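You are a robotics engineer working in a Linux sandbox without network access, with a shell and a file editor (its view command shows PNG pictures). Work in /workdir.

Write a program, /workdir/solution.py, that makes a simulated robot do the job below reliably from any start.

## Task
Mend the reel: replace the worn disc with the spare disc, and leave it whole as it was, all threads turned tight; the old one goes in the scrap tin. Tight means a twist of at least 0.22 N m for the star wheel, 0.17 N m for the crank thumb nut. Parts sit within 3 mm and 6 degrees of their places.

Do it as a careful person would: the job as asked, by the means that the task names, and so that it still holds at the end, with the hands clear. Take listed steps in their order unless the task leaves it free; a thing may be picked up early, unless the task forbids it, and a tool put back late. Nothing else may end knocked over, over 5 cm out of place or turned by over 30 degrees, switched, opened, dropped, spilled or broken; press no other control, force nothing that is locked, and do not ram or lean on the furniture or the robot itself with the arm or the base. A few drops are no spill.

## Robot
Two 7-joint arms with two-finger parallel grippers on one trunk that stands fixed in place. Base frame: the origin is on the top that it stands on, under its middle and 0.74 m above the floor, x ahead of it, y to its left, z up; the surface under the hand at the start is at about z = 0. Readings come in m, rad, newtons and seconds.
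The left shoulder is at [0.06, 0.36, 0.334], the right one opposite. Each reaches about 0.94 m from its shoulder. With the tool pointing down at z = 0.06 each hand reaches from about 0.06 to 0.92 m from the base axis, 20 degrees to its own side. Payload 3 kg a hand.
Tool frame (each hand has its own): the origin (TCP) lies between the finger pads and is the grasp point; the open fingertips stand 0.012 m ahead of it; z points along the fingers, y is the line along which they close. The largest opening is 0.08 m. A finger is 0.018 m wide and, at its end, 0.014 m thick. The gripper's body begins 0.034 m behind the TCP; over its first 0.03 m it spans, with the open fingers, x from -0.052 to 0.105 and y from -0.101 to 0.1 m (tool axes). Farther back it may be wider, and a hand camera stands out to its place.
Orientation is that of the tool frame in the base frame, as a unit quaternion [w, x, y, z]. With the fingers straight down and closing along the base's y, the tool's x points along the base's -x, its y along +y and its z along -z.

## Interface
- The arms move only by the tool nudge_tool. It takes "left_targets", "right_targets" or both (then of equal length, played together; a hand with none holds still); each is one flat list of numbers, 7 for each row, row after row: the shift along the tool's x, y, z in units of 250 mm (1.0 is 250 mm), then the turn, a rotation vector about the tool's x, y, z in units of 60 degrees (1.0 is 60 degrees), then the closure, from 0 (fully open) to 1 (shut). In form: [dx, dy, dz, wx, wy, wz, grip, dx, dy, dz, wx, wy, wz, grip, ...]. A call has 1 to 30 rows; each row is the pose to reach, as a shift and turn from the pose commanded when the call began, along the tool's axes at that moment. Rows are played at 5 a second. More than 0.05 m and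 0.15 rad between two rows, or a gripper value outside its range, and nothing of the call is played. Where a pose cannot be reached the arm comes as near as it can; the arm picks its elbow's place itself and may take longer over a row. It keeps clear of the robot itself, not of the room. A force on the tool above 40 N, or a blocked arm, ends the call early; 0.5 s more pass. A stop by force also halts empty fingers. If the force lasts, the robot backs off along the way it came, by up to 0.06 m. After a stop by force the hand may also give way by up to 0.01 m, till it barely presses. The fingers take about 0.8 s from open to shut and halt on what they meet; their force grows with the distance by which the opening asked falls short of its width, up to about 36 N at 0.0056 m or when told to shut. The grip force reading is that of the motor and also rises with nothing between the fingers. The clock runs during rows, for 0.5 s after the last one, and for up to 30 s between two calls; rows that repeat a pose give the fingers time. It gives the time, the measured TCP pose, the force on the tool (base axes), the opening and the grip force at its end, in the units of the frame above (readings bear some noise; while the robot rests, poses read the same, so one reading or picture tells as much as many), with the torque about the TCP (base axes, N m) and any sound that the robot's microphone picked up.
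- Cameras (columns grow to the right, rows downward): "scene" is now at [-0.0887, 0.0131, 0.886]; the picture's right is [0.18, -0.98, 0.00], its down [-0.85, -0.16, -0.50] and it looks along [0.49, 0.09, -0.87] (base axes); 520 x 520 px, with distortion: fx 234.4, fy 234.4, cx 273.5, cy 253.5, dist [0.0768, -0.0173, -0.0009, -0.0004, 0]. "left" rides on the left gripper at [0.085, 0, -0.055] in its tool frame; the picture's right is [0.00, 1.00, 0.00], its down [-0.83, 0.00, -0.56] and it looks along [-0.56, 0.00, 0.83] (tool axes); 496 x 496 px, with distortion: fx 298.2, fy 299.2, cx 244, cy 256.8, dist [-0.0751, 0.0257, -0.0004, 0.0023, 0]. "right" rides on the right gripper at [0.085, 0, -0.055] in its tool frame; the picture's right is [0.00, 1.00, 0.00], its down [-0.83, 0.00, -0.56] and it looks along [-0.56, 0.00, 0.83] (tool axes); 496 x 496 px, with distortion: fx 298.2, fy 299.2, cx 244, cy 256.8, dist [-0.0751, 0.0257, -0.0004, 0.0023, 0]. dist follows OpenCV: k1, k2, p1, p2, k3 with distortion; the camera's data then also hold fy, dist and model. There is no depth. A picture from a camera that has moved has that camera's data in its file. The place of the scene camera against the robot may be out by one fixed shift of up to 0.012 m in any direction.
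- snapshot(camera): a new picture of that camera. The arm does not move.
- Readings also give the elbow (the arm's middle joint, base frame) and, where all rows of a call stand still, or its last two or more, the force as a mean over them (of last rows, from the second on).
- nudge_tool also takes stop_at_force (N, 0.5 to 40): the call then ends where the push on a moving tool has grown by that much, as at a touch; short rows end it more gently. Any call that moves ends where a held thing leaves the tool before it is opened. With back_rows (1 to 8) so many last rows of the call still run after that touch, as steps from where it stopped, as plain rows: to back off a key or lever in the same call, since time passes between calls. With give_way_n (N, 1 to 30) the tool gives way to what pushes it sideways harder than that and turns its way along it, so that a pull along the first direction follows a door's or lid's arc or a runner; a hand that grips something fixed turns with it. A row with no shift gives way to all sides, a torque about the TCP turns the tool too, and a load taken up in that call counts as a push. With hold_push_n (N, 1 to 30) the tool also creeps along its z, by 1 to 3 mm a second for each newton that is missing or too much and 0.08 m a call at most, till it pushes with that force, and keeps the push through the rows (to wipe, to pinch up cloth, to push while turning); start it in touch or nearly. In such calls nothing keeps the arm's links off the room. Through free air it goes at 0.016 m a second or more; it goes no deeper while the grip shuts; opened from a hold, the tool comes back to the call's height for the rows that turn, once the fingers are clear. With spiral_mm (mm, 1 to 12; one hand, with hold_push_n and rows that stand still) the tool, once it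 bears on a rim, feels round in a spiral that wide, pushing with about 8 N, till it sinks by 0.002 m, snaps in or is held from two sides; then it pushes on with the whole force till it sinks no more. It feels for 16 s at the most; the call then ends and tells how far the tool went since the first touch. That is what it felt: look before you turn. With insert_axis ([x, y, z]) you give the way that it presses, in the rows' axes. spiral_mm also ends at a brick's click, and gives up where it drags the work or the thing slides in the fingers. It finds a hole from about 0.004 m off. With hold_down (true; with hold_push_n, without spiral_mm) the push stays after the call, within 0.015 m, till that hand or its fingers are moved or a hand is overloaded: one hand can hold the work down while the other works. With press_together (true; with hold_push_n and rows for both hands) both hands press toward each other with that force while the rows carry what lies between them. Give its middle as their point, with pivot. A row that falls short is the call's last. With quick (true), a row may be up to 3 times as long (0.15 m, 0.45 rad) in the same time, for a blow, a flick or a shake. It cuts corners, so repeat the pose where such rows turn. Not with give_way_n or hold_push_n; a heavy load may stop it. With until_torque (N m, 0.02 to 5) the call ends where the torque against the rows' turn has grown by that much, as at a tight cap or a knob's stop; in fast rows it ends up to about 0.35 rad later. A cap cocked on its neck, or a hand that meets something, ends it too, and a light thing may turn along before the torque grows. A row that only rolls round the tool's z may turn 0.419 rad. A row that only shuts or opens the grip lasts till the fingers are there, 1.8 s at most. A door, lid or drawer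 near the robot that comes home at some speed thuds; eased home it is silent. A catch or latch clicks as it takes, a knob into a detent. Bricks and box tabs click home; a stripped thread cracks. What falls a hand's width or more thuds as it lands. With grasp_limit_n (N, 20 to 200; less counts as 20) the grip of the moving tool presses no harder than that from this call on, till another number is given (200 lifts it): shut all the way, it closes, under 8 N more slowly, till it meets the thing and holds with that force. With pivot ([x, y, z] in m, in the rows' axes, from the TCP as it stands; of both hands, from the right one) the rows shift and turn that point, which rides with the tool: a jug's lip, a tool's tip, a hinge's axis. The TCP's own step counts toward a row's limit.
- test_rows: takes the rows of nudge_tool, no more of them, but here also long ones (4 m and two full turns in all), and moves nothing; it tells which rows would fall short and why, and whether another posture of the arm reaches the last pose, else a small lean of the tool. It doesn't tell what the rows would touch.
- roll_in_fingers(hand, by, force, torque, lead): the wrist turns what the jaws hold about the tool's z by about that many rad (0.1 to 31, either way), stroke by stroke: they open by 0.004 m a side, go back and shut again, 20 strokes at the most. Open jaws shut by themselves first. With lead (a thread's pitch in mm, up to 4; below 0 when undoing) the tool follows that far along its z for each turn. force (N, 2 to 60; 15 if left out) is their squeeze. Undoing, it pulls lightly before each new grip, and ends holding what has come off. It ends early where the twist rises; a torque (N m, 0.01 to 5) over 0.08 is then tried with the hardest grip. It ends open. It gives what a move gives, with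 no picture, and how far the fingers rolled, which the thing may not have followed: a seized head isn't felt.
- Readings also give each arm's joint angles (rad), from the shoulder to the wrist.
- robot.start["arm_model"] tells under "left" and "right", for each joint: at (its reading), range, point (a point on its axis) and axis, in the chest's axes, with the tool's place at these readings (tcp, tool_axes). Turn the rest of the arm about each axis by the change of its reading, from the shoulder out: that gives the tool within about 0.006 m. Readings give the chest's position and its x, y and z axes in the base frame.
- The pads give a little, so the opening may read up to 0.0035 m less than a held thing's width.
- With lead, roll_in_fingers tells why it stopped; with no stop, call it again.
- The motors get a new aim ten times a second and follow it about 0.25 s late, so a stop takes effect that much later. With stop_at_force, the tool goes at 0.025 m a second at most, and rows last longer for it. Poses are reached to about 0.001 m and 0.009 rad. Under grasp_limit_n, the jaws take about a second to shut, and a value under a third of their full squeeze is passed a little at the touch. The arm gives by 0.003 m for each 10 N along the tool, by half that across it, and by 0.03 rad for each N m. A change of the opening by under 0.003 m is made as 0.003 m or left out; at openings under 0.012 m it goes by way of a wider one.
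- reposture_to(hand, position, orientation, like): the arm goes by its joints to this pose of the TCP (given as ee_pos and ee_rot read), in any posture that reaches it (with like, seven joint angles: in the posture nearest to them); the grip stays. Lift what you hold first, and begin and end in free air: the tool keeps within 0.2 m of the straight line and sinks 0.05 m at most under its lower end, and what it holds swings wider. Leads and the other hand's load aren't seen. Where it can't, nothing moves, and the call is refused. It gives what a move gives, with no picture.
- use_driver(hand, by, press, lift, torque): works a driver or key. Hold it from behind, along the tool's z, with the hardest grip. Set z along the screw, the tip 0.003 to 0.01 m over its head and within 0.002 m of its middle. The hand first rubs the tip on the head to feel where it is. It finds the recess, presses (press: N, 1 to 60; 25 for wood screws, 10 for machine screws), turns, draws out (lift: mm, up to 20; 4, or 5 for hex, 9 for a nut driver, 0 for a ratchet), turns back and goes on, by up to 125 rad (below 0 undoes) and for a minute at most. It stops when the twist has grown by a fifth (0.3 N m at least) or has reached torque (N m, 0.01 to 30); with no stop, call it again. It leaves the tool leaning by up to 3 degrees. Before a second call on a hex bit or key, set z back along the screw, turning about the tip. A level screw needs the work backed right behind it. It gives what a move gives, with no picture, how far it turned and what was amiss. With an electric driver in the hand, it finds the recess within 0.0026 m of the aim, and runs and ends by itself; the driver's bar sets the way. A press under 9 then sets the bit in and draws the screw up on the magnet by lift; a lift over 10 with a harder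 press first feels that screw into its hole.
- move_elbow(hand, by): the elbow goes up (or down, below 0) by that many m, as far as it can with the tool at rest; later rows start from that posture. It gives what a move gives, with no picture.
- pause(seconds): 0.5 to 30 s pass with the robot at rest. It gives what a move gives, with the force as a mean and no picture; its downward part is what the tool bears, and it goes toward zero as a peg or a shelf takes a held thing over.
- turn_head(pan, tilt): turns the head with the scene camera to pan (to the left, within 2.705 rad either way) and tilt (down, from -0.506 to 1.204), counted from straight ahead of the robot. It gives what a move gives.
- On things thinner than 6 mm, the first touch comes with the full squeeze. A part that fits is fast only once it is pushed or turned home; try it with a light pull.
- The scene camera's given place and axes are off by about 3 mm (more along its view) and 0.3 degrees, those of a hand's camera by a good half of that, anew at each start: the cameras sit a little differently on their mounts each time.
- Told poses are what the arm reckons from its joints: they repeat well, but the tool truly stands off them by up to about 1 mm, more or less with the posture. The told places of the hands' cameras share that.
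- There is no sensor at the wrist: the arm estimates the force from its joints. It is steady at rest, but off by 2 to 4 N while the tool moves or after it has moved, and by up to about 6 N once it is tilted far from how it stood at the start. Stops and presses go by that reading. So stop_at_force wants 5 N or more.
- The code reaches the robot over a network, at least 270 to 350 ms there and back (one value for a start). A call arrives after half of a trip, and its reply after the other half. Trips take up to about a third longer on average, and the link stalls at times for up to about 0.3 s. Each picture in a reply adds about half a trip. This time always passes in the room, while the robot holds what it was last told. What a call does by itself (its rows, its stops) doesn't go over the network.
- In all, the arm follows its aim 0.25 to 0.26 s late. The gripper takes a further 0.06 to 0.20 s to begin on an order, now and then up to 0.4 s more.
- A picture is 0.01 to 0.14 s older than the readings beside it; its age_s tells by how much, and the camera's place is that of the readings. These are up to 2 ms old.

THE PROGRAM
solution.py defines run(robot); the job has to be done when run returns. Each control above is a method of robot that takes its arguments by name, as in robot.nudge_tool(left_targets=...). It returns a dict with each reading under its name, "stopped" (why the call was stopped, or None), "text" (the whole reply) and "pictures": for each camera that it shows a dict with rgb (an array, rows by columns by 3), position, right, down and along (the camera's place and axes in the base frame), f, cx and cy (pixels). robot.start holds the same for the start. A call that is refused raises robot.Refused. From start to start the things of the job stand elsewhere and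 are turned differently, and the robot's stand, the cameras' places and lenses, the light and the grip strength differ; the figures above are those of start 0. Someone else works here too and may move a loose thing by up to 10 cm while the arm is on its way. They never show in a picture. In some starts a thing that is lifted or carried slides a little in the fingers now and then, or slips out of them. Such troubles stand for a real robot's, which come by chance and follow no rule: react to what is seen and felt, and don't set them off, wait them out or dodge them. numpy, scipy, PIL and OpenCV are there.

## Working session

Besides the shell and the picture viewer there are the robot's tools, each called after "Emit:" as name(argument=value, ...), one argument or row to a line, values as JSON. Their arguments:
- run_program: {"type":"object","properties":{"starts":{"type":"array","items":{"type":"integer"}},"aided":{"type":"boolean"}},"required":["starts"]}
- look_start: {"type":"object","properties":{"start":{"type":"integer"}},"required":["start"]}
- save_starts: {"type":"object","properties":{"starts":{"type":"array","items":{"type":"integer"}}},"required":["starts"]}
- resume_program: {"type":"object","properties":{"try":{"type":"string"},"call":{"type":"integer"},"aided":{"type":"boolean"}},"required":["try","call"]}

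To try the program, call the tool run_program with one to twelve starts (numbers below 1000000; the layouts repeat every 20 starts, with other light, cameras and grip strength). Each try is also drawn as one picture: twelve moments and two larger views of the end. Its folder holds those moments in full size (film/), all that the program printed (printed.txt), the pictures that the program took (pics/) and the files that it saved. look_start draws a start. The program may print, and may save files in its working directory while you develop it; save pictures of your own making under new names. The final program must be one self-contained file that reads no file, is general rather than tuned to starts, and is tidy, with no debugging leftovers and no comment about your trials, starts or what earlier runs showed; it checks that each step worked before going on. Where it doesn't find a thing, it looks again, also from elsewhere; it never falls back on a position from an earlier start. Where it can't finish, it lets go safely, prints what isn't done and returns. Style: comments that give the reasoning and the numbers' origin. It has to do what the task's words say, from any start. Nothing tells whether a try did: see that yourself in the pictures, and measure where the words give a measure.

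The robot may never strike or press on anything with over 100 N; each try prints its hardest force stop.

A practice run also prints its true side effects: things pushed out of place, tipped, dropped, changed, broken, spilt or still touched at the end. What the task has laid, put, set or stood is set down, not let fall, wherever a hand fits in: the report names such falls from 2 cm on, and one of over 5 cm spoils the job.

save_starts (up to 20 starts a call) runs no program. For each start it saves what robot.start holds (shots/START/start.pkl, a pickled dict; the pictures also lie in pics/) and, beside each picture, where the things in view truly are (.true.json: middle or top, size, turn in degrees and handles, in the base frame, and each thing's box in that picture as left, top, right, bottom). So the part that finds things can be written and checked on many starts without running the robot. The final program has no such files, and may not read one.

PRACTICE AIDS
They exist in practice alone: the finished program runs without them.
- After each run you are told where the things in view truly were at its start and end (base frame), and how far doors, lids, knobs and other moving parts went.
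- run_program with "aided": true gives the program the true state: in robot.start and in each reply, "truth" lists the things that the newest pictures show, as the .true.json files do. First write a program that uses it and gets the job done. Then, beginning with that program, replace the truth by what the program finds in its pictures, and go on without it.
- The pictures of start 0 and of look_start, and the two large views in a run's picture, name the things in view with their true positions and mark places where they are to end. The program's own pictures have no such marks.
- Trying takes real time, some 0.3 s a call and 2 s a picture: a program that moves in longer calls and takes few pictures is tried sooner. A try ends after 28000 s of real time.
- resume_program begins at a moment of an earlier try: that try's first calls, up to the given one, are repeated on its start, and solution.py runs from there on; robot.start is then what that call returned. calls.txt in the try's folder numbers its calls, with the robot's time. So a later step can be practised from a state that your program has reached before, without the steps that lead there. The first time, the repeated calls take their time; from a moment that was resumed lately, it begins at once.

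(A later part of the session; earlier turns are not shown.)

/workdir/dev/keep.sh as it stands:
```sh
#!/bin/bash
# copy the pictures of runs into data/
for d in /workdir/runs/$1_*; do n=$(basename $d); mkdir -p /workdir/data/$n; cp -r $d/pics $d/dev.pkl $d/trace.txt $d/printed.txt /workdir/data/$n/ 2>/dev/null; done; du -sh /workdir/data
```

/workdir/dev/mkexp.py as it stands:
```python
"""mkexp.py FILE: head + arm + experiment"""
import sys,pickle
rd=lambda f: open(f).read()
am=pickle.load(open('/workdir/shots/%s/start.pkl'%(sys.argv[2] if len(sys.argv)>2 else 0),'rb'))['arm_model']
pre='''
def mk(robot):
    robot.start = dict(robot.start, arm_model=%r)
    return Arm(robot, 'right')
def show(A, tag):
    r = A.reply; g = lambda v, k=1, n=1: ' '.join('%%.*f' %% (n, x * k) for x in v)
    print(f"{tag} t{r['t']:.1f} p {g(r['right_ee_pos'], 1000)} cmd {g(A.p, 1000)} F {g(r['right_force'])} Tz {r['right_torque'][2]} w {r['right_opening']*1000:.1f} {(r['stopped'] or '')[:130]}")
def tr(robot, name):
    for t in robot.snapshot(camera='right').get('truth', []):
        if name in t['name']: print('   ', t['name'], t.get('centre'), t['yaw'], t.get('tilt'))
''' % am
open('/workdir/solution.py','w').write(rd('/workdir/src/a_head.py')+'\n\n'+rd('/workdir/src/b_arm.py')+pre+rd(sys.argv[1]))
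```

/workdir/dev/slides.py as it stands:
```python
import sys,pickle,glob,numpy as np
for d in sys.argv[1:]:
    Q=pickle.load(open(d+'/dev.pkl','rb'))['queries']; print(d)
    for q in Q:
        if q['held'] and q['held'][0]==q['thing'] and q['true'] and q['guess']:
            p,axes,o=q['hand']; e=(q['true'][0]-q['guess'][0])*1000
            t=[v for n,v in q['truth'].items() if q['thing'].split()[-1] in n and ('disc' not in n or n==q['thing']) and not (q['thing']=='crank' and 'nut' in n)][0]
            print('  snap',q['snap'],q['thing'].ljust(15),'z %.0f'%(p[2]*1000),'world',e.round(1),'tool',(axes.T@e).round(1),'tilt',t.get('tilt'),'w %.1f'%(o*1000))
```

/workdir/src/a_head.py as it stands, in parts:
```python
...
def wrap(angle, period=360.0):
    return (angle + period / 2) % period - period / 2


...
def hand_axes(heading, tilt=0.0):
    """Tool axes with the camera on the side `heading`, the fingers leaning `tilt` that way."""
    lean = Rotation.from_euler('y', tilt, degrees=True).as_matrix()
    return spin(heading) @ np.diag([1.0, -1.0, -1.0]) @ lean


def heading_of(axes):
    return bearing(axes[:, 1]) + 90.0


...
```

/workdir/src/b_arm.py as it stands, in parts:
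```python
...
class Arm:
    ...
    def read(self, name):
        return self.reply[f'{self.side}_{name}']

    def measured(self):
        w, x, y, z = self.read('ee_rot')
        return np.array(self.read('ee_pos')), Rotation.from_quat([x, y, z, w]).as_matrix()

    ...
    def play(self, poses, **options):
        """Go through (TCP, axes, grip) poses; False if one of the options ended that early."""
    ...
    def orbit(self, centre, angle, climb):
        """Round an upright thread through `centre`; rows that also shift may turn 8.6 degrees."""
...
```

Emit:
run_program(
  starts=[18,29,34,7],
  aided=true,
)

```text
start 18: the program ran to its end; ended at 1412 s after 720 calls; force stops 0; side effects: none; picture: runs/029_start18/film.png
truly, at the start (base frame, m): spare disc middle [0.313, -0.058, 0.005], turned 117.0 degrees; drag cover middle [0.302, 0.05, 0.115], turned -90.0 degrees; reel crank middle [0.302, 0.037, 0.18], turned -90.0 degrees; star wheel middle [0.302, 0.048, 0.154], turned -90.0 degrees; crank thumb nut middle [0.302, 0.05, 0.177], turned -90.0 degrees; troll scrap top [0.172, 0.004, 0.004], turned 115.0 degrees; leaflet middle [0.577, 0.157, 0.133], turned -106.0 degrees
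truly, at the end (base frame, m): spare disc middle [0.302, 0.05, 0.101], turned -94.0 degrees; drag cover middle [0.302, 0.051, 0.115], turned 120.0 degrees; reel crank middle [0.302, 0.037, 0.18], turned -90.0 degrees; star wheel middle [0.3, 0.051, 0.154], turned 142.0 degrees; crank thumb nut middle [0.302, 0.05, 0.177], turned -17.0 degrees; worn disc middle [0.163, 0.0, 0.009], turned -179.0 degrees; troll scrap top [0.172, 0.004, 0.004], turned 115.0 degrees; scrap tin middle [0.172, 0.004, 0.014], turned 115.0 degrees; leaflet middle [0.577, 0.157, 0.133], turned -106.0 degrees
step 0 remove thumb nut call 25 t 34 shaft [302.  50.]
step 1 remove crank call 145 t 267 shaft [302.21  50.41]
step 2 remove star wheel call 163 t 301 shaft [302.21  50.41]
step 3 remove sleeve call 225 t 486 shaft [302.13  50.36]
step 4 remove cover call 243 t 528 shaft [302.13  50.36]
step 5 remove pressure plate call 262 t 578 shaft [302.13  50.36]
step 6 remove worn disc call 281 t 624 shaft [302.13  50.36]
step 7 scrap worn disc call 291 t 648 shaft [302.13  50.36]
step 8 scrap worn disc call 299 t 664 shaft [302.13  50.36]
step 9 scrap worn disc call 320 t 706 shaft [302.13  50.36]
step 10 fit spare disc call 346 t 745 shaft [302.13  50.36]
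step 11 fit pressure plate call 368 t 786 shaft [302.13  50.36]
step 12 fit cover call 390 t 824 shaft [302.13  50.36]
step 13 fit sleeve call 412 t 865 shaft [302.13  50.36]
step 14 fit star wheel call 434 t 902 shaft [302.13  50.36]
star wheel tight: 0.42 N m
step 15 fit crank call 530 t 1107 shaft [302.11  50.39]
step 16 fit thumb nut call 552 t 1142 shaft [302.11  50.39]
thumb nut tight: 0.30 N m
DONE 720 1410.9 elbow y -0.401
{'spare disc': ([0.302, 0.05, 0.101], -94.0, 0), 'drag cover': ([0.302, 0.051, 0.115], 120.0, 0), 'reel crank': ([0.302, 0.037, 0.18], -90.0, 0), 'star wheel': ([0.3, 0.051, 0.154], 142.0, 0), 'crank thumb nut': ([0.302, 0.05, 0.177], -17.0, 0), 'worn disc': ([0.163, 0.0, 0.009], -179.0, 0), 'troll scrap': (None, 115.0, None), 'scrap tin': ([0.172, 0.004, 0.014], 115.0, 0), 'leaflet': ([0.577, 0.157, 0.133], -106.0, 0)}

start 29: the program ran to its end; ended at 1479 s after 772 calls; force stops 0; side effects: none; picture: runs/029_start29/film.png
truly, at the start (base frame, m): spare disc middle [0.332, 0.005, 0.005], turned -41.0 degrees; drag cover middle [0.302, 0.15, 0.115], turned -90.0 degrees; reel crank middle [0.302, 0.137, 0.18], turned -90.0 degrees; star wheel middle [0.302, 0.148, 0.154], turned -90.0 degrees; crank thumb nut middle [0.302, 0.15, 0.177], turned -90.0 degrees; troll scrap top [0.378, -0.116, 0.004], turned -75.0 degrees; leaflet middle [0.572, 0.197, 0.133], turned -86.0 degrees
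truly, at the end (base frame, m): drag cover middle [0.303, 0.15, 0.115], turned -97.0 degrees; reel crank middle [0.302, 0.137, 0.18], turned -90.0 degrees; star wheel middle [0.303, 0.148, 0.154], turned -70.0 degrees; crank thumb nut middle [0.302, 0.15, 0.177], turned -6.0 degrees; worn disc middle [0.376, -0.116, 0.009], turned -52.0 degrees; troll scrap top [0.378, -0.116, 0.004], turned -75.0 degrees; leaflet middle [0.572, 0.197, 0.133], turned -86.0 degrees; scrap tin middle [0.378, -0.116, 0.014], turned -75.0 degrees
step 0 remove thumb nut call 25 t 36 shaft [302. 150.]
step 1 remove crank call 145 t 269 shaft [302.08 149.9 ]
  TROUBLE 154 a part slipped out of the fingers
     crank [([0.302, 0.137, 0.18], -90.0, 1)]
step 2 remove crank call 170 t 305 shaft [302.08 149.9 ]
step 3 remove star wheel call 187 t 336 shaft [302.08 149.9 ]
step 4 remove sleeve call 249 t 514 shaft [302.21 149.74]
step 5 remove cover call 267 t 554 shaft [302.21 149.74]
step 6 remove pressure plate call 286 t 601 shaft [302.21 149.74]
step 7 remove worn disc call 305 t 648 shaft [302.21 149.74]
step 8 scrap worn disc call 316 t 683 shaft [302.21 149.74]
step 9 fit spare disc call 329 t 702 shaft [302.21 149.74]
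step 10 fit pressure plate call 372 t 781 shaft [302.21 149.74]
  TROUBLE 390 the pressure plate slid in the fingers
     pressure plate [([0.301, 0.15, 0.199], -86.0, 1)]
step 11 fit pressure plate call 421 t 848 shaft [302.21 149.74]
step 12 fit cover call 443 t 885 shaft [302.21 149.74]
step 13 fit sleeve call 468 t 933 shaft [302.21 149.74]
step 14 fit star wheel call 490 t 972 shaft [302.21 149.74]
star wheel tight: 0.57 N m
step 15 fit crank call 584 t 1170 shaft [302.04 149.95]
step 16 fit thumb nut call 609 t 1214 shaft [302.04 149.95]
thumb nut tight: 0.35 N m
DONE 772 1478.0 elbow y -0.395
{'spare disc': ([0.302, 0.151, 0.101], -16.0, 0), 'drag cover': ([0.303, 0.15, 0.115], -97.0, 0), 'reel crank': ([0.302, 0.137, 0.18], -90.0, 0), 'star wheel': ([0.303, 0.148, 0.154], -70.0, 0), 'crank thumb nut': ([0.302, 0.15, 0.177], -6.0, 0), 'troll scrap': (None, -75.0, None), 'leaflet': ([0.572, 0.197, 0.133], -86.0, 0), 'scrap tin': ([0.378, -0.116, 0.014], -75.0, 0)}

start 34: the program ran to its end; ended at 1391 s after 717 calls; force stops 0; side effects: none; picture: runs/029_start34/film.png
truly, at the start (base frame, m): spare disc middle [0.745, 0.009, 0.005], turned -89.0 degrees; drag cover middle [0.55, 0.002, 0.115], turned 0.0 degrees; spacer sleeve middle [0.55, 0.002, 0.141], turned 0.0 degrees; reel crank middle [0.563, 0.002, 0.18], turned 0.0 degrees; star wheel middle [0.552, 0.002, 0.154], turned 0.0 degrees; crank thumb nut middle [0.55, 0.002, 0.177], turned 0.0 degrees; troll scrap top [0.879, -0.131, 0.004], turned 176.0 degrees; leaflet middle [0.546, 0.27, 0.133], turned -7.0 degrees
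truly, at the end (base frame, m): spare disc middle [0.55, 0.002, 0.101], turned -45.0 degrees; drag cover middle [0.55, 0.003, 0.115], turned 10.0 degrees; spacer sleeve middle [0.55, 0.002, 0.141], turned 158.0 degrees; reel crank middle [0.563, 0.002, 0.18], turned 0.0 degrees; star wheel middle [0.548, 0.001, 0.154], turned -168.0 degrees; crank thumb nut middle [0.55, 0.002, 0.177], turned 78.0 degrees; worn disc middle [0.88, -0.13, 0.009], turned 101.0 degrees; troll scrap top [0.879, -0.131, 0.004], turned 176.0 degrees; leaflet middle [0.546, 0.27, 0.133], turned -7.0 degrees
step 0 remove thumb nut call 30 t 42 shaft [550.   2.]
step 1 remove crank call 150 t 278 shaft [549.71   1.49]
step 2 remove star wheel call 168 t 312 shaft [549.71   1.49]
step 3 remove sleeve call 230 t 494 shaft [549.5    1.57]
step 4 remove cover call 248 t 529 shaft [549.5    1.57]
step 5 remove pressure plate call 267 t 574 shaft [549.5    1.57]
step 6 remove worn disc call 285 t 612 shaft [549.5    1.57]
step 7 scrap worn disc call 295 t 636 shaft [549.5    1.57]
  REFUSED reposture_to it found no way there; nothing moved
step 8 scrap worn disc call 303 t 654 shaft [549.5    1.57]
step 9 fit spare disc call 329 t 693 shaft [549.5    1.57]
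  REFUSED reposture_to it found no way there; nothing moved
  REFUSED reposture_to it found no way there; nothing moved
step 10 fit pressure plate call 351 t 733 shaft [549.5    1.57]
step 11 fit cover call 373 t 773 shaft [549.5    1.57]
step 12 fit sleeve call 398 t 819 shaft [549.5    1.57]
step 13 fit star wheel call 420 t 859 shaft [549.5    1.57]
star wheel tight: 0.45 N m
step 14 fit crank call 526 t 1079 shaft [549.5   1.6]
step 15 fit thumb nut call 548 t 1112 shaft [549.5   1.6]
thumb nut tight: 0.37 N m
DONE 714 1390.2 elbow y -0.3679
{'spare disc': ([0.55, 0.002, 0.101], -45.0, 0), 'drag cover': ([0.55, 0.003, 0.115], 10.0, 0), 'spacer sleeve': ([0.55, 0.002, 0.141], 158.0, 0), 'reel crank': ([0.563, 0.002, 0.18], 0.0, 0), 'star wheel': ([0.548, 0.001, 0.154], -168.0, 0), 'crank thumb nut': ([0.55, 0.002, 0.177], 78.0, 0), 'troll scrap': (None, 176.0, None), 'leaflet': ([0.546, 0.27, 0.133], -7.0, 0)}

start 7: the program ran to its end; ended at 1362 s after 705 calls; force stops 1, the hardest at 77 N; side effects: none; picture: runs/029_start7/film.png
truly, at the start (base frame, m): spare disc middle [0.272, 0.026, 0.005], turned 23.0 degrees; drag cover middle [0.352, 0.1, 0.115], turned -90.0 degrees; reel crank middle [0.352, 0.087, 0.18], turned -90.0 degrees; star wheel middle [0.352, 0.098, 0.154], turned -90.0 degrees; crank thumb nut middle [0.352, 0.1, 0.177], turned -90.0 degrees; troll scrap top [0.256, -0.161, 0.004], turned -147.0 degrees; leaflet middle [0.62, 0.01, 0.133], turned -75.0 degrees
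truly, at the end (base frame, m): drag cover middle [0.353, 0.101, 0.115], turned 150.0 degrees; reel crank middle [0.352, 0.087, 0.18], turned -90.0 degrees; star wheel middle [0.35, 0.101, 0.154], turned 138.0 degrees; crank thumb nut middle [0.352, 0.1, 0.177], turned 22.0 degrees; worn disc middle [0.249, -0.153, 0.009], turned 111.0 degrees; troll scrap top [0.256, -0.161, 0.004], turned -147.0 degrees; leaflet middle [0.62, 0.01, 0.133], turned -75.0 degrees; scrap tin middle [0.256, -0.161, 0.014], turned -147.0 degrees
step 0 remove thumb nut call 30 t 40 shaft [352. 100.]
step 1 remove crank call 150 t 270 shaft [351.94 100.04]
step 2 remove star wheel call 168 t 302 shaft [351.94 100.04]
step 3 remove sleeve call 230 t 484 shaft [351.87 100.07]
step 4 remove cover call 248 t 520 shaft [351.87 100.07]
step 5 remove pressure plate call 266 t 560 shaft [351.87 100.07]
step 6 remove worn disc call 285 t 610 shaft [351.87 100.07]
step 7 scrap worn disc call 296 t 644 shaft [351.87 100.07]
step 8 fit spare disc call 309 t 664 shaft [351.87 100.07]
step 9 fit pressure plate call 332 t 711 shaft [351.87 100.07]
step 10 fit cover call 354 t 752 shaft [351.87 100.07]
step 11 fit sleeve call 376 t 792 shaft [351.87 100.07]
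step 12 fit star wheel call 398 t 830 shaft [351.87 100.07]
star wheel tight: 0.56 N m
step 13 fit crank call 495 t 1032 shaft [351.92  99.98]
step 14 fit thumb nut call 518 t 1067 shaft [351.92  99.98]
  TROUBLE 672 the arm was stopped in row 1 (right hand): the force on the tool passed its limit at 77 N (the readings are from after the stop); the commanded pose is now the measured one
     thumb nut [([0.352, 0.1, 0.177], 39.0, 0)]
step 15 fit thumb nut call 682 t 1332 shaft [352.04 100.07]
thumb nut tight: 0.29 N m
DONE 705 1361.8 elbow y -0.408
{'spare disc': ([0.352, 0.101, 0.101], -36.0, 0), 'drag cover': ([0.353, 0.101, 0.115], 150.0, 0), 'reel crank': ([0.352, 0.087, 0.18], -90.0, 0), 'star wheel': ([0.35, 0.101, 0.154], 138.0, 0), 'crank thumb nut': ([0.352, 0.1, 0.177], 22.0, 0), 'troll scrap': (None, -147.0, None), 'leaflet': ([0.62, 0.01, 0.133], -75.0, 0), 'scrap tin': ([0.256, -0.161, 0.014], -147.0, 0)}
```

```bash
cd /workdir; dev/keep.sh 029
```

```text
118M	/workdir/data
```

```bash
cd /workdir; f() { sed 's/l changed by as much as was asked.*/STOP/' $1 | cut -c1-170 | sed -n "$2"; }; f runs/029_start7/trace.txt '655,705p'; echo;  f runs/029_start29/trace.txt '150,157p'; python3 dev/slides.py runs/029_start29 | awk '{print}' | cut -c1-110
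```

```text
655 t1301 fit/tighten/turn p 352.3 99.6 184.7 h 264.0 F 0.2 -2.6 1.1 Tz 0.09 w 23.6 ff 37.1  
656 t1302 fit/tighten/turn p 352.3 99.6 184.7 h 257.9 F -0.8 -2.1 1.5 Tz 0.07 w 23.6 ff 37.0  
657 t1303 fit/tighten/turn p 352.3 99.6 184.6 h 252.2 F -0.7 -2.1 1.7 Tz -0.05 w 23.6 ff 36.7  
658 t1304 fit/tighten/turn p 352.3 99.6 184.6 h 246.0 F -1.3 -2.6 0.9 Tz 0.01 w 23.6 ff 36.9  
659 t1305 fit/tighten/turn p 352.3 99.6 184.6 h 240.0 F -1.6 -0.5 1.2 Tz 0.03 w 23.6 ff 36.9  
660 t1306 fit/tighten/turn p 352.3 99.6 184.6 h 233.9 F -1.3 -1.7 2.8 Tz 0.06 w 23.6 ff 37.0  
661 t1308 fit/tighten/roll_back/regrip p 351.9 100.0 184.6 h -54.0 F -2.9 0.0 1.6 Tz -0.03 w 33.5 ff 0.1  
662 t1310 roll_back/regrip/close_on/jaws p 352.0 100.1 184.7 h -54.0 F -3.0 -0.6 2.3 Tz -0.04 w 23.9 ff 37.0  
663 t1311 fit/tighten/turn p 352.0 100.1 184.7 h -59.8 F -1.9 -1.4 1.9 Tz -0.06 w 23.9 ff 36.7  
664 t1312 fit/tighten/turn p 352.1 100.1 184.6 h -66.2 F -1.6 0.0 1.9 Tz -0.19 w 23.9 ff 36.5  
665 t1313 fit/tighten/turn p 352.1 100.2 184.6 h -71.8 F -0.4 -1.1 1.0 Tz -0.05 w 23.9 ff 37.3  
666 t1314 fit/tighten/turn p 352.2 100.2 184.6 h -78.0 F 0.2 -1.9 0.3 Tz -0.04 w 23.9 ff 36.9  
667 t1315 fit/tighten/turn p 352.2 100.2 184.6 h -84.0 F -1.2 -1.9 0.0 Tz -0.03 w 23.9 ff 37.0  
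668 t1316 fit/tighten/turn p 352.3 100.2 184.6 h -89.8 F -0.6 -2.1 1.3 Tz -0.14 w 23.9 ff 37.0  
669 t1317 fit/tighten/turn p 352.3 100.2 184.6 h 264.1 F 0.5 -3.2 2.2 Tz -0.04 w 23.9 ff 36.8  
670 t1318 fit/tighten/turn p 352.4 100.2 184.5 h 258.1 F -0.2 -2.3 0.2 Tz -0.1 w 23.9 ff 36.4  
671 t1319 fit/tighten/turn p 352.5 100.2 184.5 h 251.9 F 1.1 1.4 1.2 Tz -0.05 w 23.9 ff 37.3  
672 t1320 fit/tighten/turn p 352.1 100.0 183.6 h 250.3 F 0.0 1.0 1.7 Tz -0.14 w 23.6 ff 37.0 ol passed its limit at 77 N (the readings are from after the stop); the comma
673 _run_module_as_main/_run_code/<module>/look snapshot 76
674 t1322 recover/get_clear/let_go/jaws p 352.1 100.2 184.6 h 250.3 F -0.4 1.0 1.9 Tz -0.07 w 32.5 ff 0.1  
675 t1326 recover/get_clear/feel p 352.6 100.1 244.2 h 250.3 F -2.2 -0.5 -0.6 Tz -0.02 w 32.5 ff 0.1  
676 t1328 look_down/go_over/rise/move p 352.5 99.7 341.0 h 250.3 F -2.9 -1.9 1.5 Tz -0.07 w 32.5 ff 0.2 q 0.81 -0.01 0.19 2.06 0.00 1.09 -0.23  
677 t1330 take_stock/look_down/go_over/swing/swing p 276.0 -126.4 340.3 h 240.0 F 0.5 -1.1 2.2 Tz -0.25 w 32.5 ff 0.1 q 0.85 -0.33 0.03 2.36 -0.08 1.69 -0.16  
678 recover/take_stock/look_down/go_over/can_reach test_rows every row is in reach
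679 recover/take_stock/look_down/look snapshot 77
680 t1332 take_stock/look_down/go_over/swing/swing p 268.8 -118.4 340.1 h 240.0 F -1.2 -1.8 1.8 Tz -0.07 w 32.5 ff 0.1 q 0.86 -0.32 0.04 2.35 -0.07 1.69 -0.13  
681 recover/take_stock/look_down/go_over/can_reach test_rows every row is in reach
682 recover/take_stock/look_down/look snapshot 78
683 t1334 grip_on_reel/go_to_reel/go_over/swing/swing p 352.3 100.4 339.9 h 234.0 F -0.9 -1.5 1.0 Tz 0.01 w 32.5 ff 0.0 q 0.87 -0.01 0.13 2.06 0.00 1.10 0.06  
684 take_hold/grip_on_reel/go_to_reel/go_over/can_reach test_rows every row is in reach
685 t1336 fit/take_hold/grip_on_reel/jaws p 352.4 100.0 340.0 h 234.0 F -0.8 -1.6 1.1 Tz 0.0 w 32.5 ff 0.0  
686 t1338 fit/take_hold/grip_on_reel/move p 351.9 100.2 220.6 h 234.0 F -1.2 -1.5 0.8 Tz -0.02 w 32.5 ff 0.0  
687 fit/take_hold/grip_on_reel/look snapshot 79
688 t1341 take_hold/grip_on_reel/<genexpr>/feel p 352.1 100.5 184.2 h 234.0 F -1.2 -3.0 1.1 Tz 0.02 w 32.5 ff 0.1  
689 t1342 take_hold/grip_on_reel/close_on/jaws p 352.4 100.3 184.1 h 233.9 F -0.4 -4.2 2.1 Tz -0.01 w 23.6 ff 37.3  
690 t1345 fit/tighten/roll_back/regrip p 352.2 100.2 184.2 h -54.1 F -2.1 -2.8 0.7 Tz -0.03 w 33.5 ff 0.1  
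691 t1346 roll_back/regrip/close_on/jaws p 352.1 100.1 184.2 h -54.3 F -3.0 -3.3 1.1 Tz 0.0 w 23.9 ff 37.2  
692 t1347 fit/tighten/turn p 352.1 100.2 184.2 h -59.7 F -0.8 -2.1 2.4 Tz 0.01 w 23.9 ff 37.1  
693 t1348 fit/tighten/turn p 352.1 100.2 184.2 h -65.6 F 1.4 -2.1 1.6 Tz 0.22 w 23.9 ff 37.0  
694 t1349 fit/tighten/turn p 352.1 100.2 184.3 h -67.4 F 0.0 -2.8 1.4 Tz 0.17 w 23.9 ff 37.1  
695 t1350 fit/tighten/turn p 352.1 100.2 184.3 h -69.4 F -0.4 -3.4 1.5 Tz 0.24 w 23.9 ff 37.6  
696 t1351 fit/tighten/turn p 352.1 100.2 184.3 h -71.3 F -1.5 -4.0 1.0 Tz 0.27 w 23.9 ff 37.0  
697 t1352 fit/tighten/turn p 352.1 100.3 184.4 h -73.6 F -1.3 -3.2 0.2 Tz 0.23 w 23.9 ff 36.4  
698 t1353 fit/tighten/turn p 352.1 100.3 184.4 h -75.6 F -3.3 -4.4 0.2 Tz 0.27 w 23.9 ff 37.2  
699 t1354 fit/tighten/turn p 352.2 100.2 184.4 h -77.3 F -2.1 -2.7 -0.5 Tz 0.27 w 23.6 ff 37.2  
700 t1355 fit/tighten/turn p 352.2 100.1 184.4 h -79.7 F -3.2 -3.9 1.3 Tz 0.32 w 23.6 ff 36.9  
701 t1356 fit/let_go/jaws p 352.2 100.1 184.4 h -79.8 F -2.4 -3.3 1.6 Tz 0.05 w 33.8 ff 0.0  
702 t1359 <module>/fit/feel p 351.7 100.5 220.2 h -79.8 F -1.0 -1.9 -0.1 Tz -0.07 w 33.8 ff 0.1  
703 <module>/fit/sight/look snapshot 80
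704 t1362 <module>/rise/move p 351.8 99.8 340.2 h -79.8 F -2.0 -0.1 1.3 Tz 0.11 w 33.8 ff 0.0 q 0.85 -0.02 0.16 2.06 0.01 1.09 -0.75  
705 _run_module_as_main/_run_code/<module>/look snapshot 81

150 t278 remove/grip_on_reel/move p 302.2 149.6 220.1 h -89.8 F 0.2 0.5 1.2 Tz 0.0 w 36.0 ff 0.1  
151 <module>/remove/grip_on_reel/look snapshot 11
152 t282 remove/grip_on_reel/<genexpr>/feel p 301.8 149.8 175.0 h -89.8 F 0.2 1.2 1.5 Tz 0.07 w 36.0 ff 0.1  
153 t284 remove/grip_on_reel/close_on/jaws p 301.7 149.7 175.0 h -89.8 F 0.2 1.3 1.7 Tz 0.08 w 21.6 ff 43.3  
154 t286 remove/lift_off/feel p 302.3 149.7 203.8 h -89.8 F 0.9 0.7 0.3 Tz -0.14 w 0.0 ff 33.5 stopped in row 8 (right hand): the held thing left the tool; the commanded 
155 _run_module_as_main/_run_code/<module>/look snapshot 12
156 t288 recover/get_clear/jaws p 302.3 149.7 203.6 h -89.8 F 0.9 0.7 0.3 Tz -0.13 w 36.0 ff 0.1  
157 t292 recover/get_clear/feel p 302.6 149.3 263.9 h -89.8 F 0.0 -0.8 -0.9 Tz -0.33 w 36.0 ff 0.1  
runs/029_start29
  snap 9 thumb nut       z 206 world [0.  0.2 0.4] tool [-0.2 -0.1 -0.4] tilt 0 w 23.8
  snap 18 crank           z 203 world [0.2 0.  0.1] tool [ 0.  -0.2 -0.1] tilt 0 w 21.6
  snap 22 star wheel      z 204 world [-0.3  0.9 -0. ] tool [ 0.8 -0.5  0. ] tilt 0 w 45.4
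  snap 25 sleeve          z 205 world [-0.3 -0.4 -0.2] tool [ 0.3 -0.4  0.2] tilt 0 w 17.3
  snap 28 cover           z 220 world [-0.1  0.   0.3] tool [ 0.3 -0.  -0.2] tilt 0 w 53.6
  snap 31 pressure plate  z 238 world [-1.7  0.3  0. ] tool [ 1.2 -0.1  1.2] tilt 0 w 41.4
  snap 34 worn disc       z 246 world [-1.7  0.1  0.2] tool [ 1.3 -0.4  1. ] tilt 0 w 41.8
  snap 43 spare disc      z 17 world [0.2 0.1 0. ] tool [-0.2 -0.1  0. ] tilt 0 w 44.3
  snap 48 spare disc      z 16 world [ 1.3 -1.3  0. ] tool [-1.3  0.1 -1.3] tilt 0 w 45.0
  snap 49 spare disc      z 206 world [-1.1  0.7  0.1] tool [1.  0.3 0.8] tilt 0 w 45.0
  snap 54 pressure plate  z 16 world [ 0.1  0.2 -0. ] tool [0.1 0.2 0.1] tilt 0 w 43.6
  snap 55 pressure plate  z 206 world [-1.5  0.6 -0.3] tool [0.9 0.2 1.3] tilt 1 w 41.8
  snap 68 pressure plate  z 17 world [ 1.  -0.3  0. ] tool [-0.7  0.  -0.7] tilt 0 w 41.4
  snap 69 pressure plate  z 207 world [-1.   0.7  0.9] tool [1.4 0.7 0.1] tilt 0 w 41.4
  snap 74 cover           z 17 world [-0.1  1.1  0. ] tool [0.7 0.3 0.7] tilt 0 w 54.4
  snap 75 cover           z 208 world [-1.2  0.3 -0.4] tool [ 0.6 -0.1  1.1] tilt 0 w 54.0
  snap 80 sleeve          z 15 world [-0.2 -0.1  0. ] tool [ 0.1 -0.2  0. ] tilt 0 w 16.2
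  snap 81 sleeve          z 205 world [0.5 0.2 0.3] tool [-0.5 -0.  -0.3] tilt 0 w 16.2
  snap 86 star wheel      z 13 world [-0.4 -0.1  0. ] tool [ 0.3 -0.2 -0. ] tilt 0 w 45.4
  snap 87 star wheel      z 204 world [-0.5  0.  -0.1] tool [-0.3 -0.3  0.1] tilt 0 w 45.4
  snap 92 crank           z 13 world [0.  0.1 0. ] tool [0.  0.1 0. ] tilt 0 w 21.6
  snap 93 crank           z 203 world [-0.3  0.4  0.4] tool [-0.4  0.3 -0.4] tilt 0 w 21.6
  snap 98 thumb nut       z 15 world [0.1 0.1 0. ] tool [-0.1 -0.1  0. ] tilt 0 w 23.8
  snap 99 thumb nut       z 205 world [ 0.3  0.1 -0.2] tool [ 0.1 -0.4  0.2] tilt 0 w 23.8
```

```bash
cd /workdir; python3 dev/slides.py runs/029_start7 | cut -c1-110 | awk '{printf "%s %s %s | ", $3,$4,$0~/world/?substr($0,index($0,"world")+6,18):""} END{print ""}'; grep -n "^66[0-3] " runs/029_start7/calls.txt; cat > dev/e19.py <<'E'
def run(robot):
    A = mk(robot); A.grip = 1.0; show(A, 'start')
    c = np.array([0.35204, 0.10007, 0]); A.p = np.r_[c[:2], 0.184]; A.axes = hand_axes(-54)
    A.p, A.axes = A.measured(); A.play([(np.r_[c[:2], 0.1842], hand_axes(-54), 1.0)])
    def turn(a, tag):
        try: A.play(A.orbit(c, a, 0))
        except Trouble as e: show(A, 'SPIKE ' + tag); A.play([(np.r_[c[:2], 0.1842], hand_axes(heading_of(A.axes)), 1.0)])
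        return A.read('torque')[2]
    for cycle in range(14):
        T = []
        while wrap(heading_of(A.axes) + 54) > -71:
            T.append(turn(-6, 'in h %.0f' % heading_of(A.axes)))
            if T[-1] > 0.2: break
        print(cycle, 'h %.0f' % heading_of(A.axes), np.round(T, 2).tolist())
        turn(round(-wrap(heading_of(A.axes) + 54)), 'out')
    tr(robot, 'nut')
E
python3 dev/mkexp.py dev/e19.py 7
```

```text
   | thumb nut [0.2 0.  0.1] tool | crank z [-0.1 -0.2  0.5] t | star wheel [ 0.   0.1 -0.2] t | sleeve z [-0.7  0.5 -0.1] t | cover z [-0.1  0.1  0.3] t | pressure plate [-0.4 -0.7 -0.1] t | worn disc [ 0.4 -0.3 -0.3] t | spare disc [1.4 0.2 0. ] tool | spare disc [-0.1 -0.3  0.2] t | pressure plate [-0.2 -0.4  0. ] t | pressure plate [ 0.1 -0.1 -0.1] t | cover z [-0.7 -0.2  0. ] t | cover z [-0.2 -0.  -0.2] t | sleeve z [-0.3  0.1  0. ] t | sleeve z [-0.7 -0.3 -0.1] t | star wheel [ 0.  -0.2  0. ] t | star wheel [ 0.2  0.1 -0.6] t | crank z [-0.1 -0.   0. ] t | crank z [-0.4  0.6 -0.1] t | thumb nut [ 0.  -0.2  0. ] t | thumb nut [-0.1  0.1  0.2] t | 
660:660 1305.9 s nudge_tool
661:661 1308.4 s nudge_tool
662:662 1309.6 s nudge_tool
663:663 1310.6 s nudge_tool
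```

Emit:
resume_program(
  try="029_start7",
  call=662,
  aided=true,
)

```text
start 7: the program ran to its end; ended at 1507 s after 167 calls; force stops 0; side effects: troll nut is still touched; picture: runs/030_start7/film.png
truly, at the start (base frame, m): spare disc middle [0.272, 0.026, 0.005], turned 23.0 degrees; drag cover middle [0.352, 0.1, 0.115], turned -90.0 degrees; reel crank middle [0.352, 0.087, 0.18], turned -90.0 degrees; star wheel middle [0.352, 0.098, 0.154], turned -90.0 degrees; crank thumb nut middle [0.352, 0.1, 0.177], turned -90.0 degrees; troll scrap top [0.256, -0.161, 0.004], turned -147.0 degrees; leaflet middle [0.62, 0.01, 0.133], turned -75.0 degrees
truly, at the end (base frame, m): drag cover middle [0.353, 0.101, 0.115], turned 150.0 degrees; spacer sleeve middle [0.351, 0.1, 0.141], turned -92.0 degrees; reel crank middle [0.351, 0.087, 0.18], turned -95.0 degrees; star wheel middle [0.35, 0.101, 0.154], turned 138.0 degrees; crank thumb nut middle [0.352, 0.1, 0.177], turned 98.0 degrees; worn disc middle [0.249, -0.153, 0.009], turned 111.0 degrees; troll scrap top [0.256, -0.161, 0.004], turned -147.0 degrees; leaflet middle [0.62, 0.01, 0.133], turned -75.0 degrees; scrap tin middle [0.256, -0.161, 0.014], turned -147.0 degrees
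start t1309.6 p 351.8 100.4 184.7 cmd 351.8 100.4 184.7 F -3.0 -0.6 2.3 Tz -0.04 w 23.9 
0 h 246 [-0.16, -0.03, -0.01, -0.04, -0.12, -0.03, -0.09, -0.18, -0.1, 0.28]
1 h 246 [-0.02, -0.05, 0.02, -0.09, -0.06, -0.1, 0.07, -0.04, 0.1, 0.22]
2 h 240 [0.02, 0.03, -0.02, -0.01, 0.05, -0.07, -0.06, -0.01, -0.03, 0.14, 0.26]
3 h 246 [-0.01, 0.11, 0.02, -0.02, 0.03, 0.07, -0.09, -0.01, 0.05, 0.26]
4 h 246 [-0.04, -0.13, -0.02, -0.11, 0.0, -0.05, -0.03, -0.03, 0.02, 0.23]
5 h 246 [-0.03, -0.05, -0.01, -0.01, -0.13, -0.06, -0.11, 0.09, 0.15, 0.25]
6 h 246 [0.11, 0.07, 0.0, 0.06, 0.0, -0.04, -0.03, -0.09, 0.02, 0.24]
7 h 246 [0.01, -0.11, -0.04, 0.08, -0.04, -0.05, -0.07, -0.05, 0.01, 0.21]
8 h 240 [0.04, -0.01, -0.01, -0.01, 0.06, -0.02, 0.06, 0.02, 0.03, 0.11, 0.21]
9 h 234 [0.02, 0.05, 0.05, 0.06, 0.02, 0.01, -0.02, 0.05, 0.01, 0.14, 0.19, 0.15]
10 h 240 [-0.07, -0.04, 0.04, 0.13, 0.06, 0.0, -0.01, 0.05, -0.02, 0.02, 0.22]
11 h 234 [-0.01, -0.03, 0.08, 0.08, -0.08, -0.07, 0.04, 0.08, 0.09, 0.05, -0.01, 0.14]
12 h 234 [0.04, 0.04, -0.02, 0.01, -0.08, 0.0, 0.02, -0.02, 0.0, -0.01, 0.03, 0.08]
13 h 234 [0.05, 0.04, 0.11, 0.05, 0.01, -0.02, -0.09, 0.11, -0.04, -0.05, 0.08, 0.26]
    crank thumb nut [0.352, 0.1, 0.177] 98.0 0
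```

```bash
cd /workdir && ls && ls src dev data runs 2>/dev/null | head -120 && wc -l src/*
```

```text
data
dev
pics
runs
shots
solution.py
src
start0
tab.py
data:
029_start18
029_start29
029_start34
029_start7

dev:
build.py
cam.py
e1.py
e10.py
e11.py
e12.py
e13.py
e14.py
e15.py
e16.py
e17.py
e18.py
e19.py
e2.py
e3.py
e4.py
e5.py
e6.py
e7.py
e8.py
e9.py
harness.py
keep.sh
lib0.py
lib1.py
mkexp.py
mont.py
plan_test.py
slides.py
stub.py
t18.py
t_arm.py

runs:
002_start1
003_start0
004_start0
005_start0
006_start0
007_start0
008_start0
009_start0
010_start0
011_start0
012_start0
013_start0
014_start0
015_start0
016_start0
017_start0
018_start0
019_start0
020_start0
021_start0
022_start0
023_start0
024_start0
025_start0
026_start0
027_start0
028_start1
028_start15
028_start5
028_start9
029_start18
029_start29
029_start34
029_start7
030_start7

src:
a_head.py
b_arm.py
c_room.py
e_job.py
  159 src/a_head.py
  166 src/b_arm.py
  205 src/c_room.py
  475 src/e_job.py
 1005 total
```

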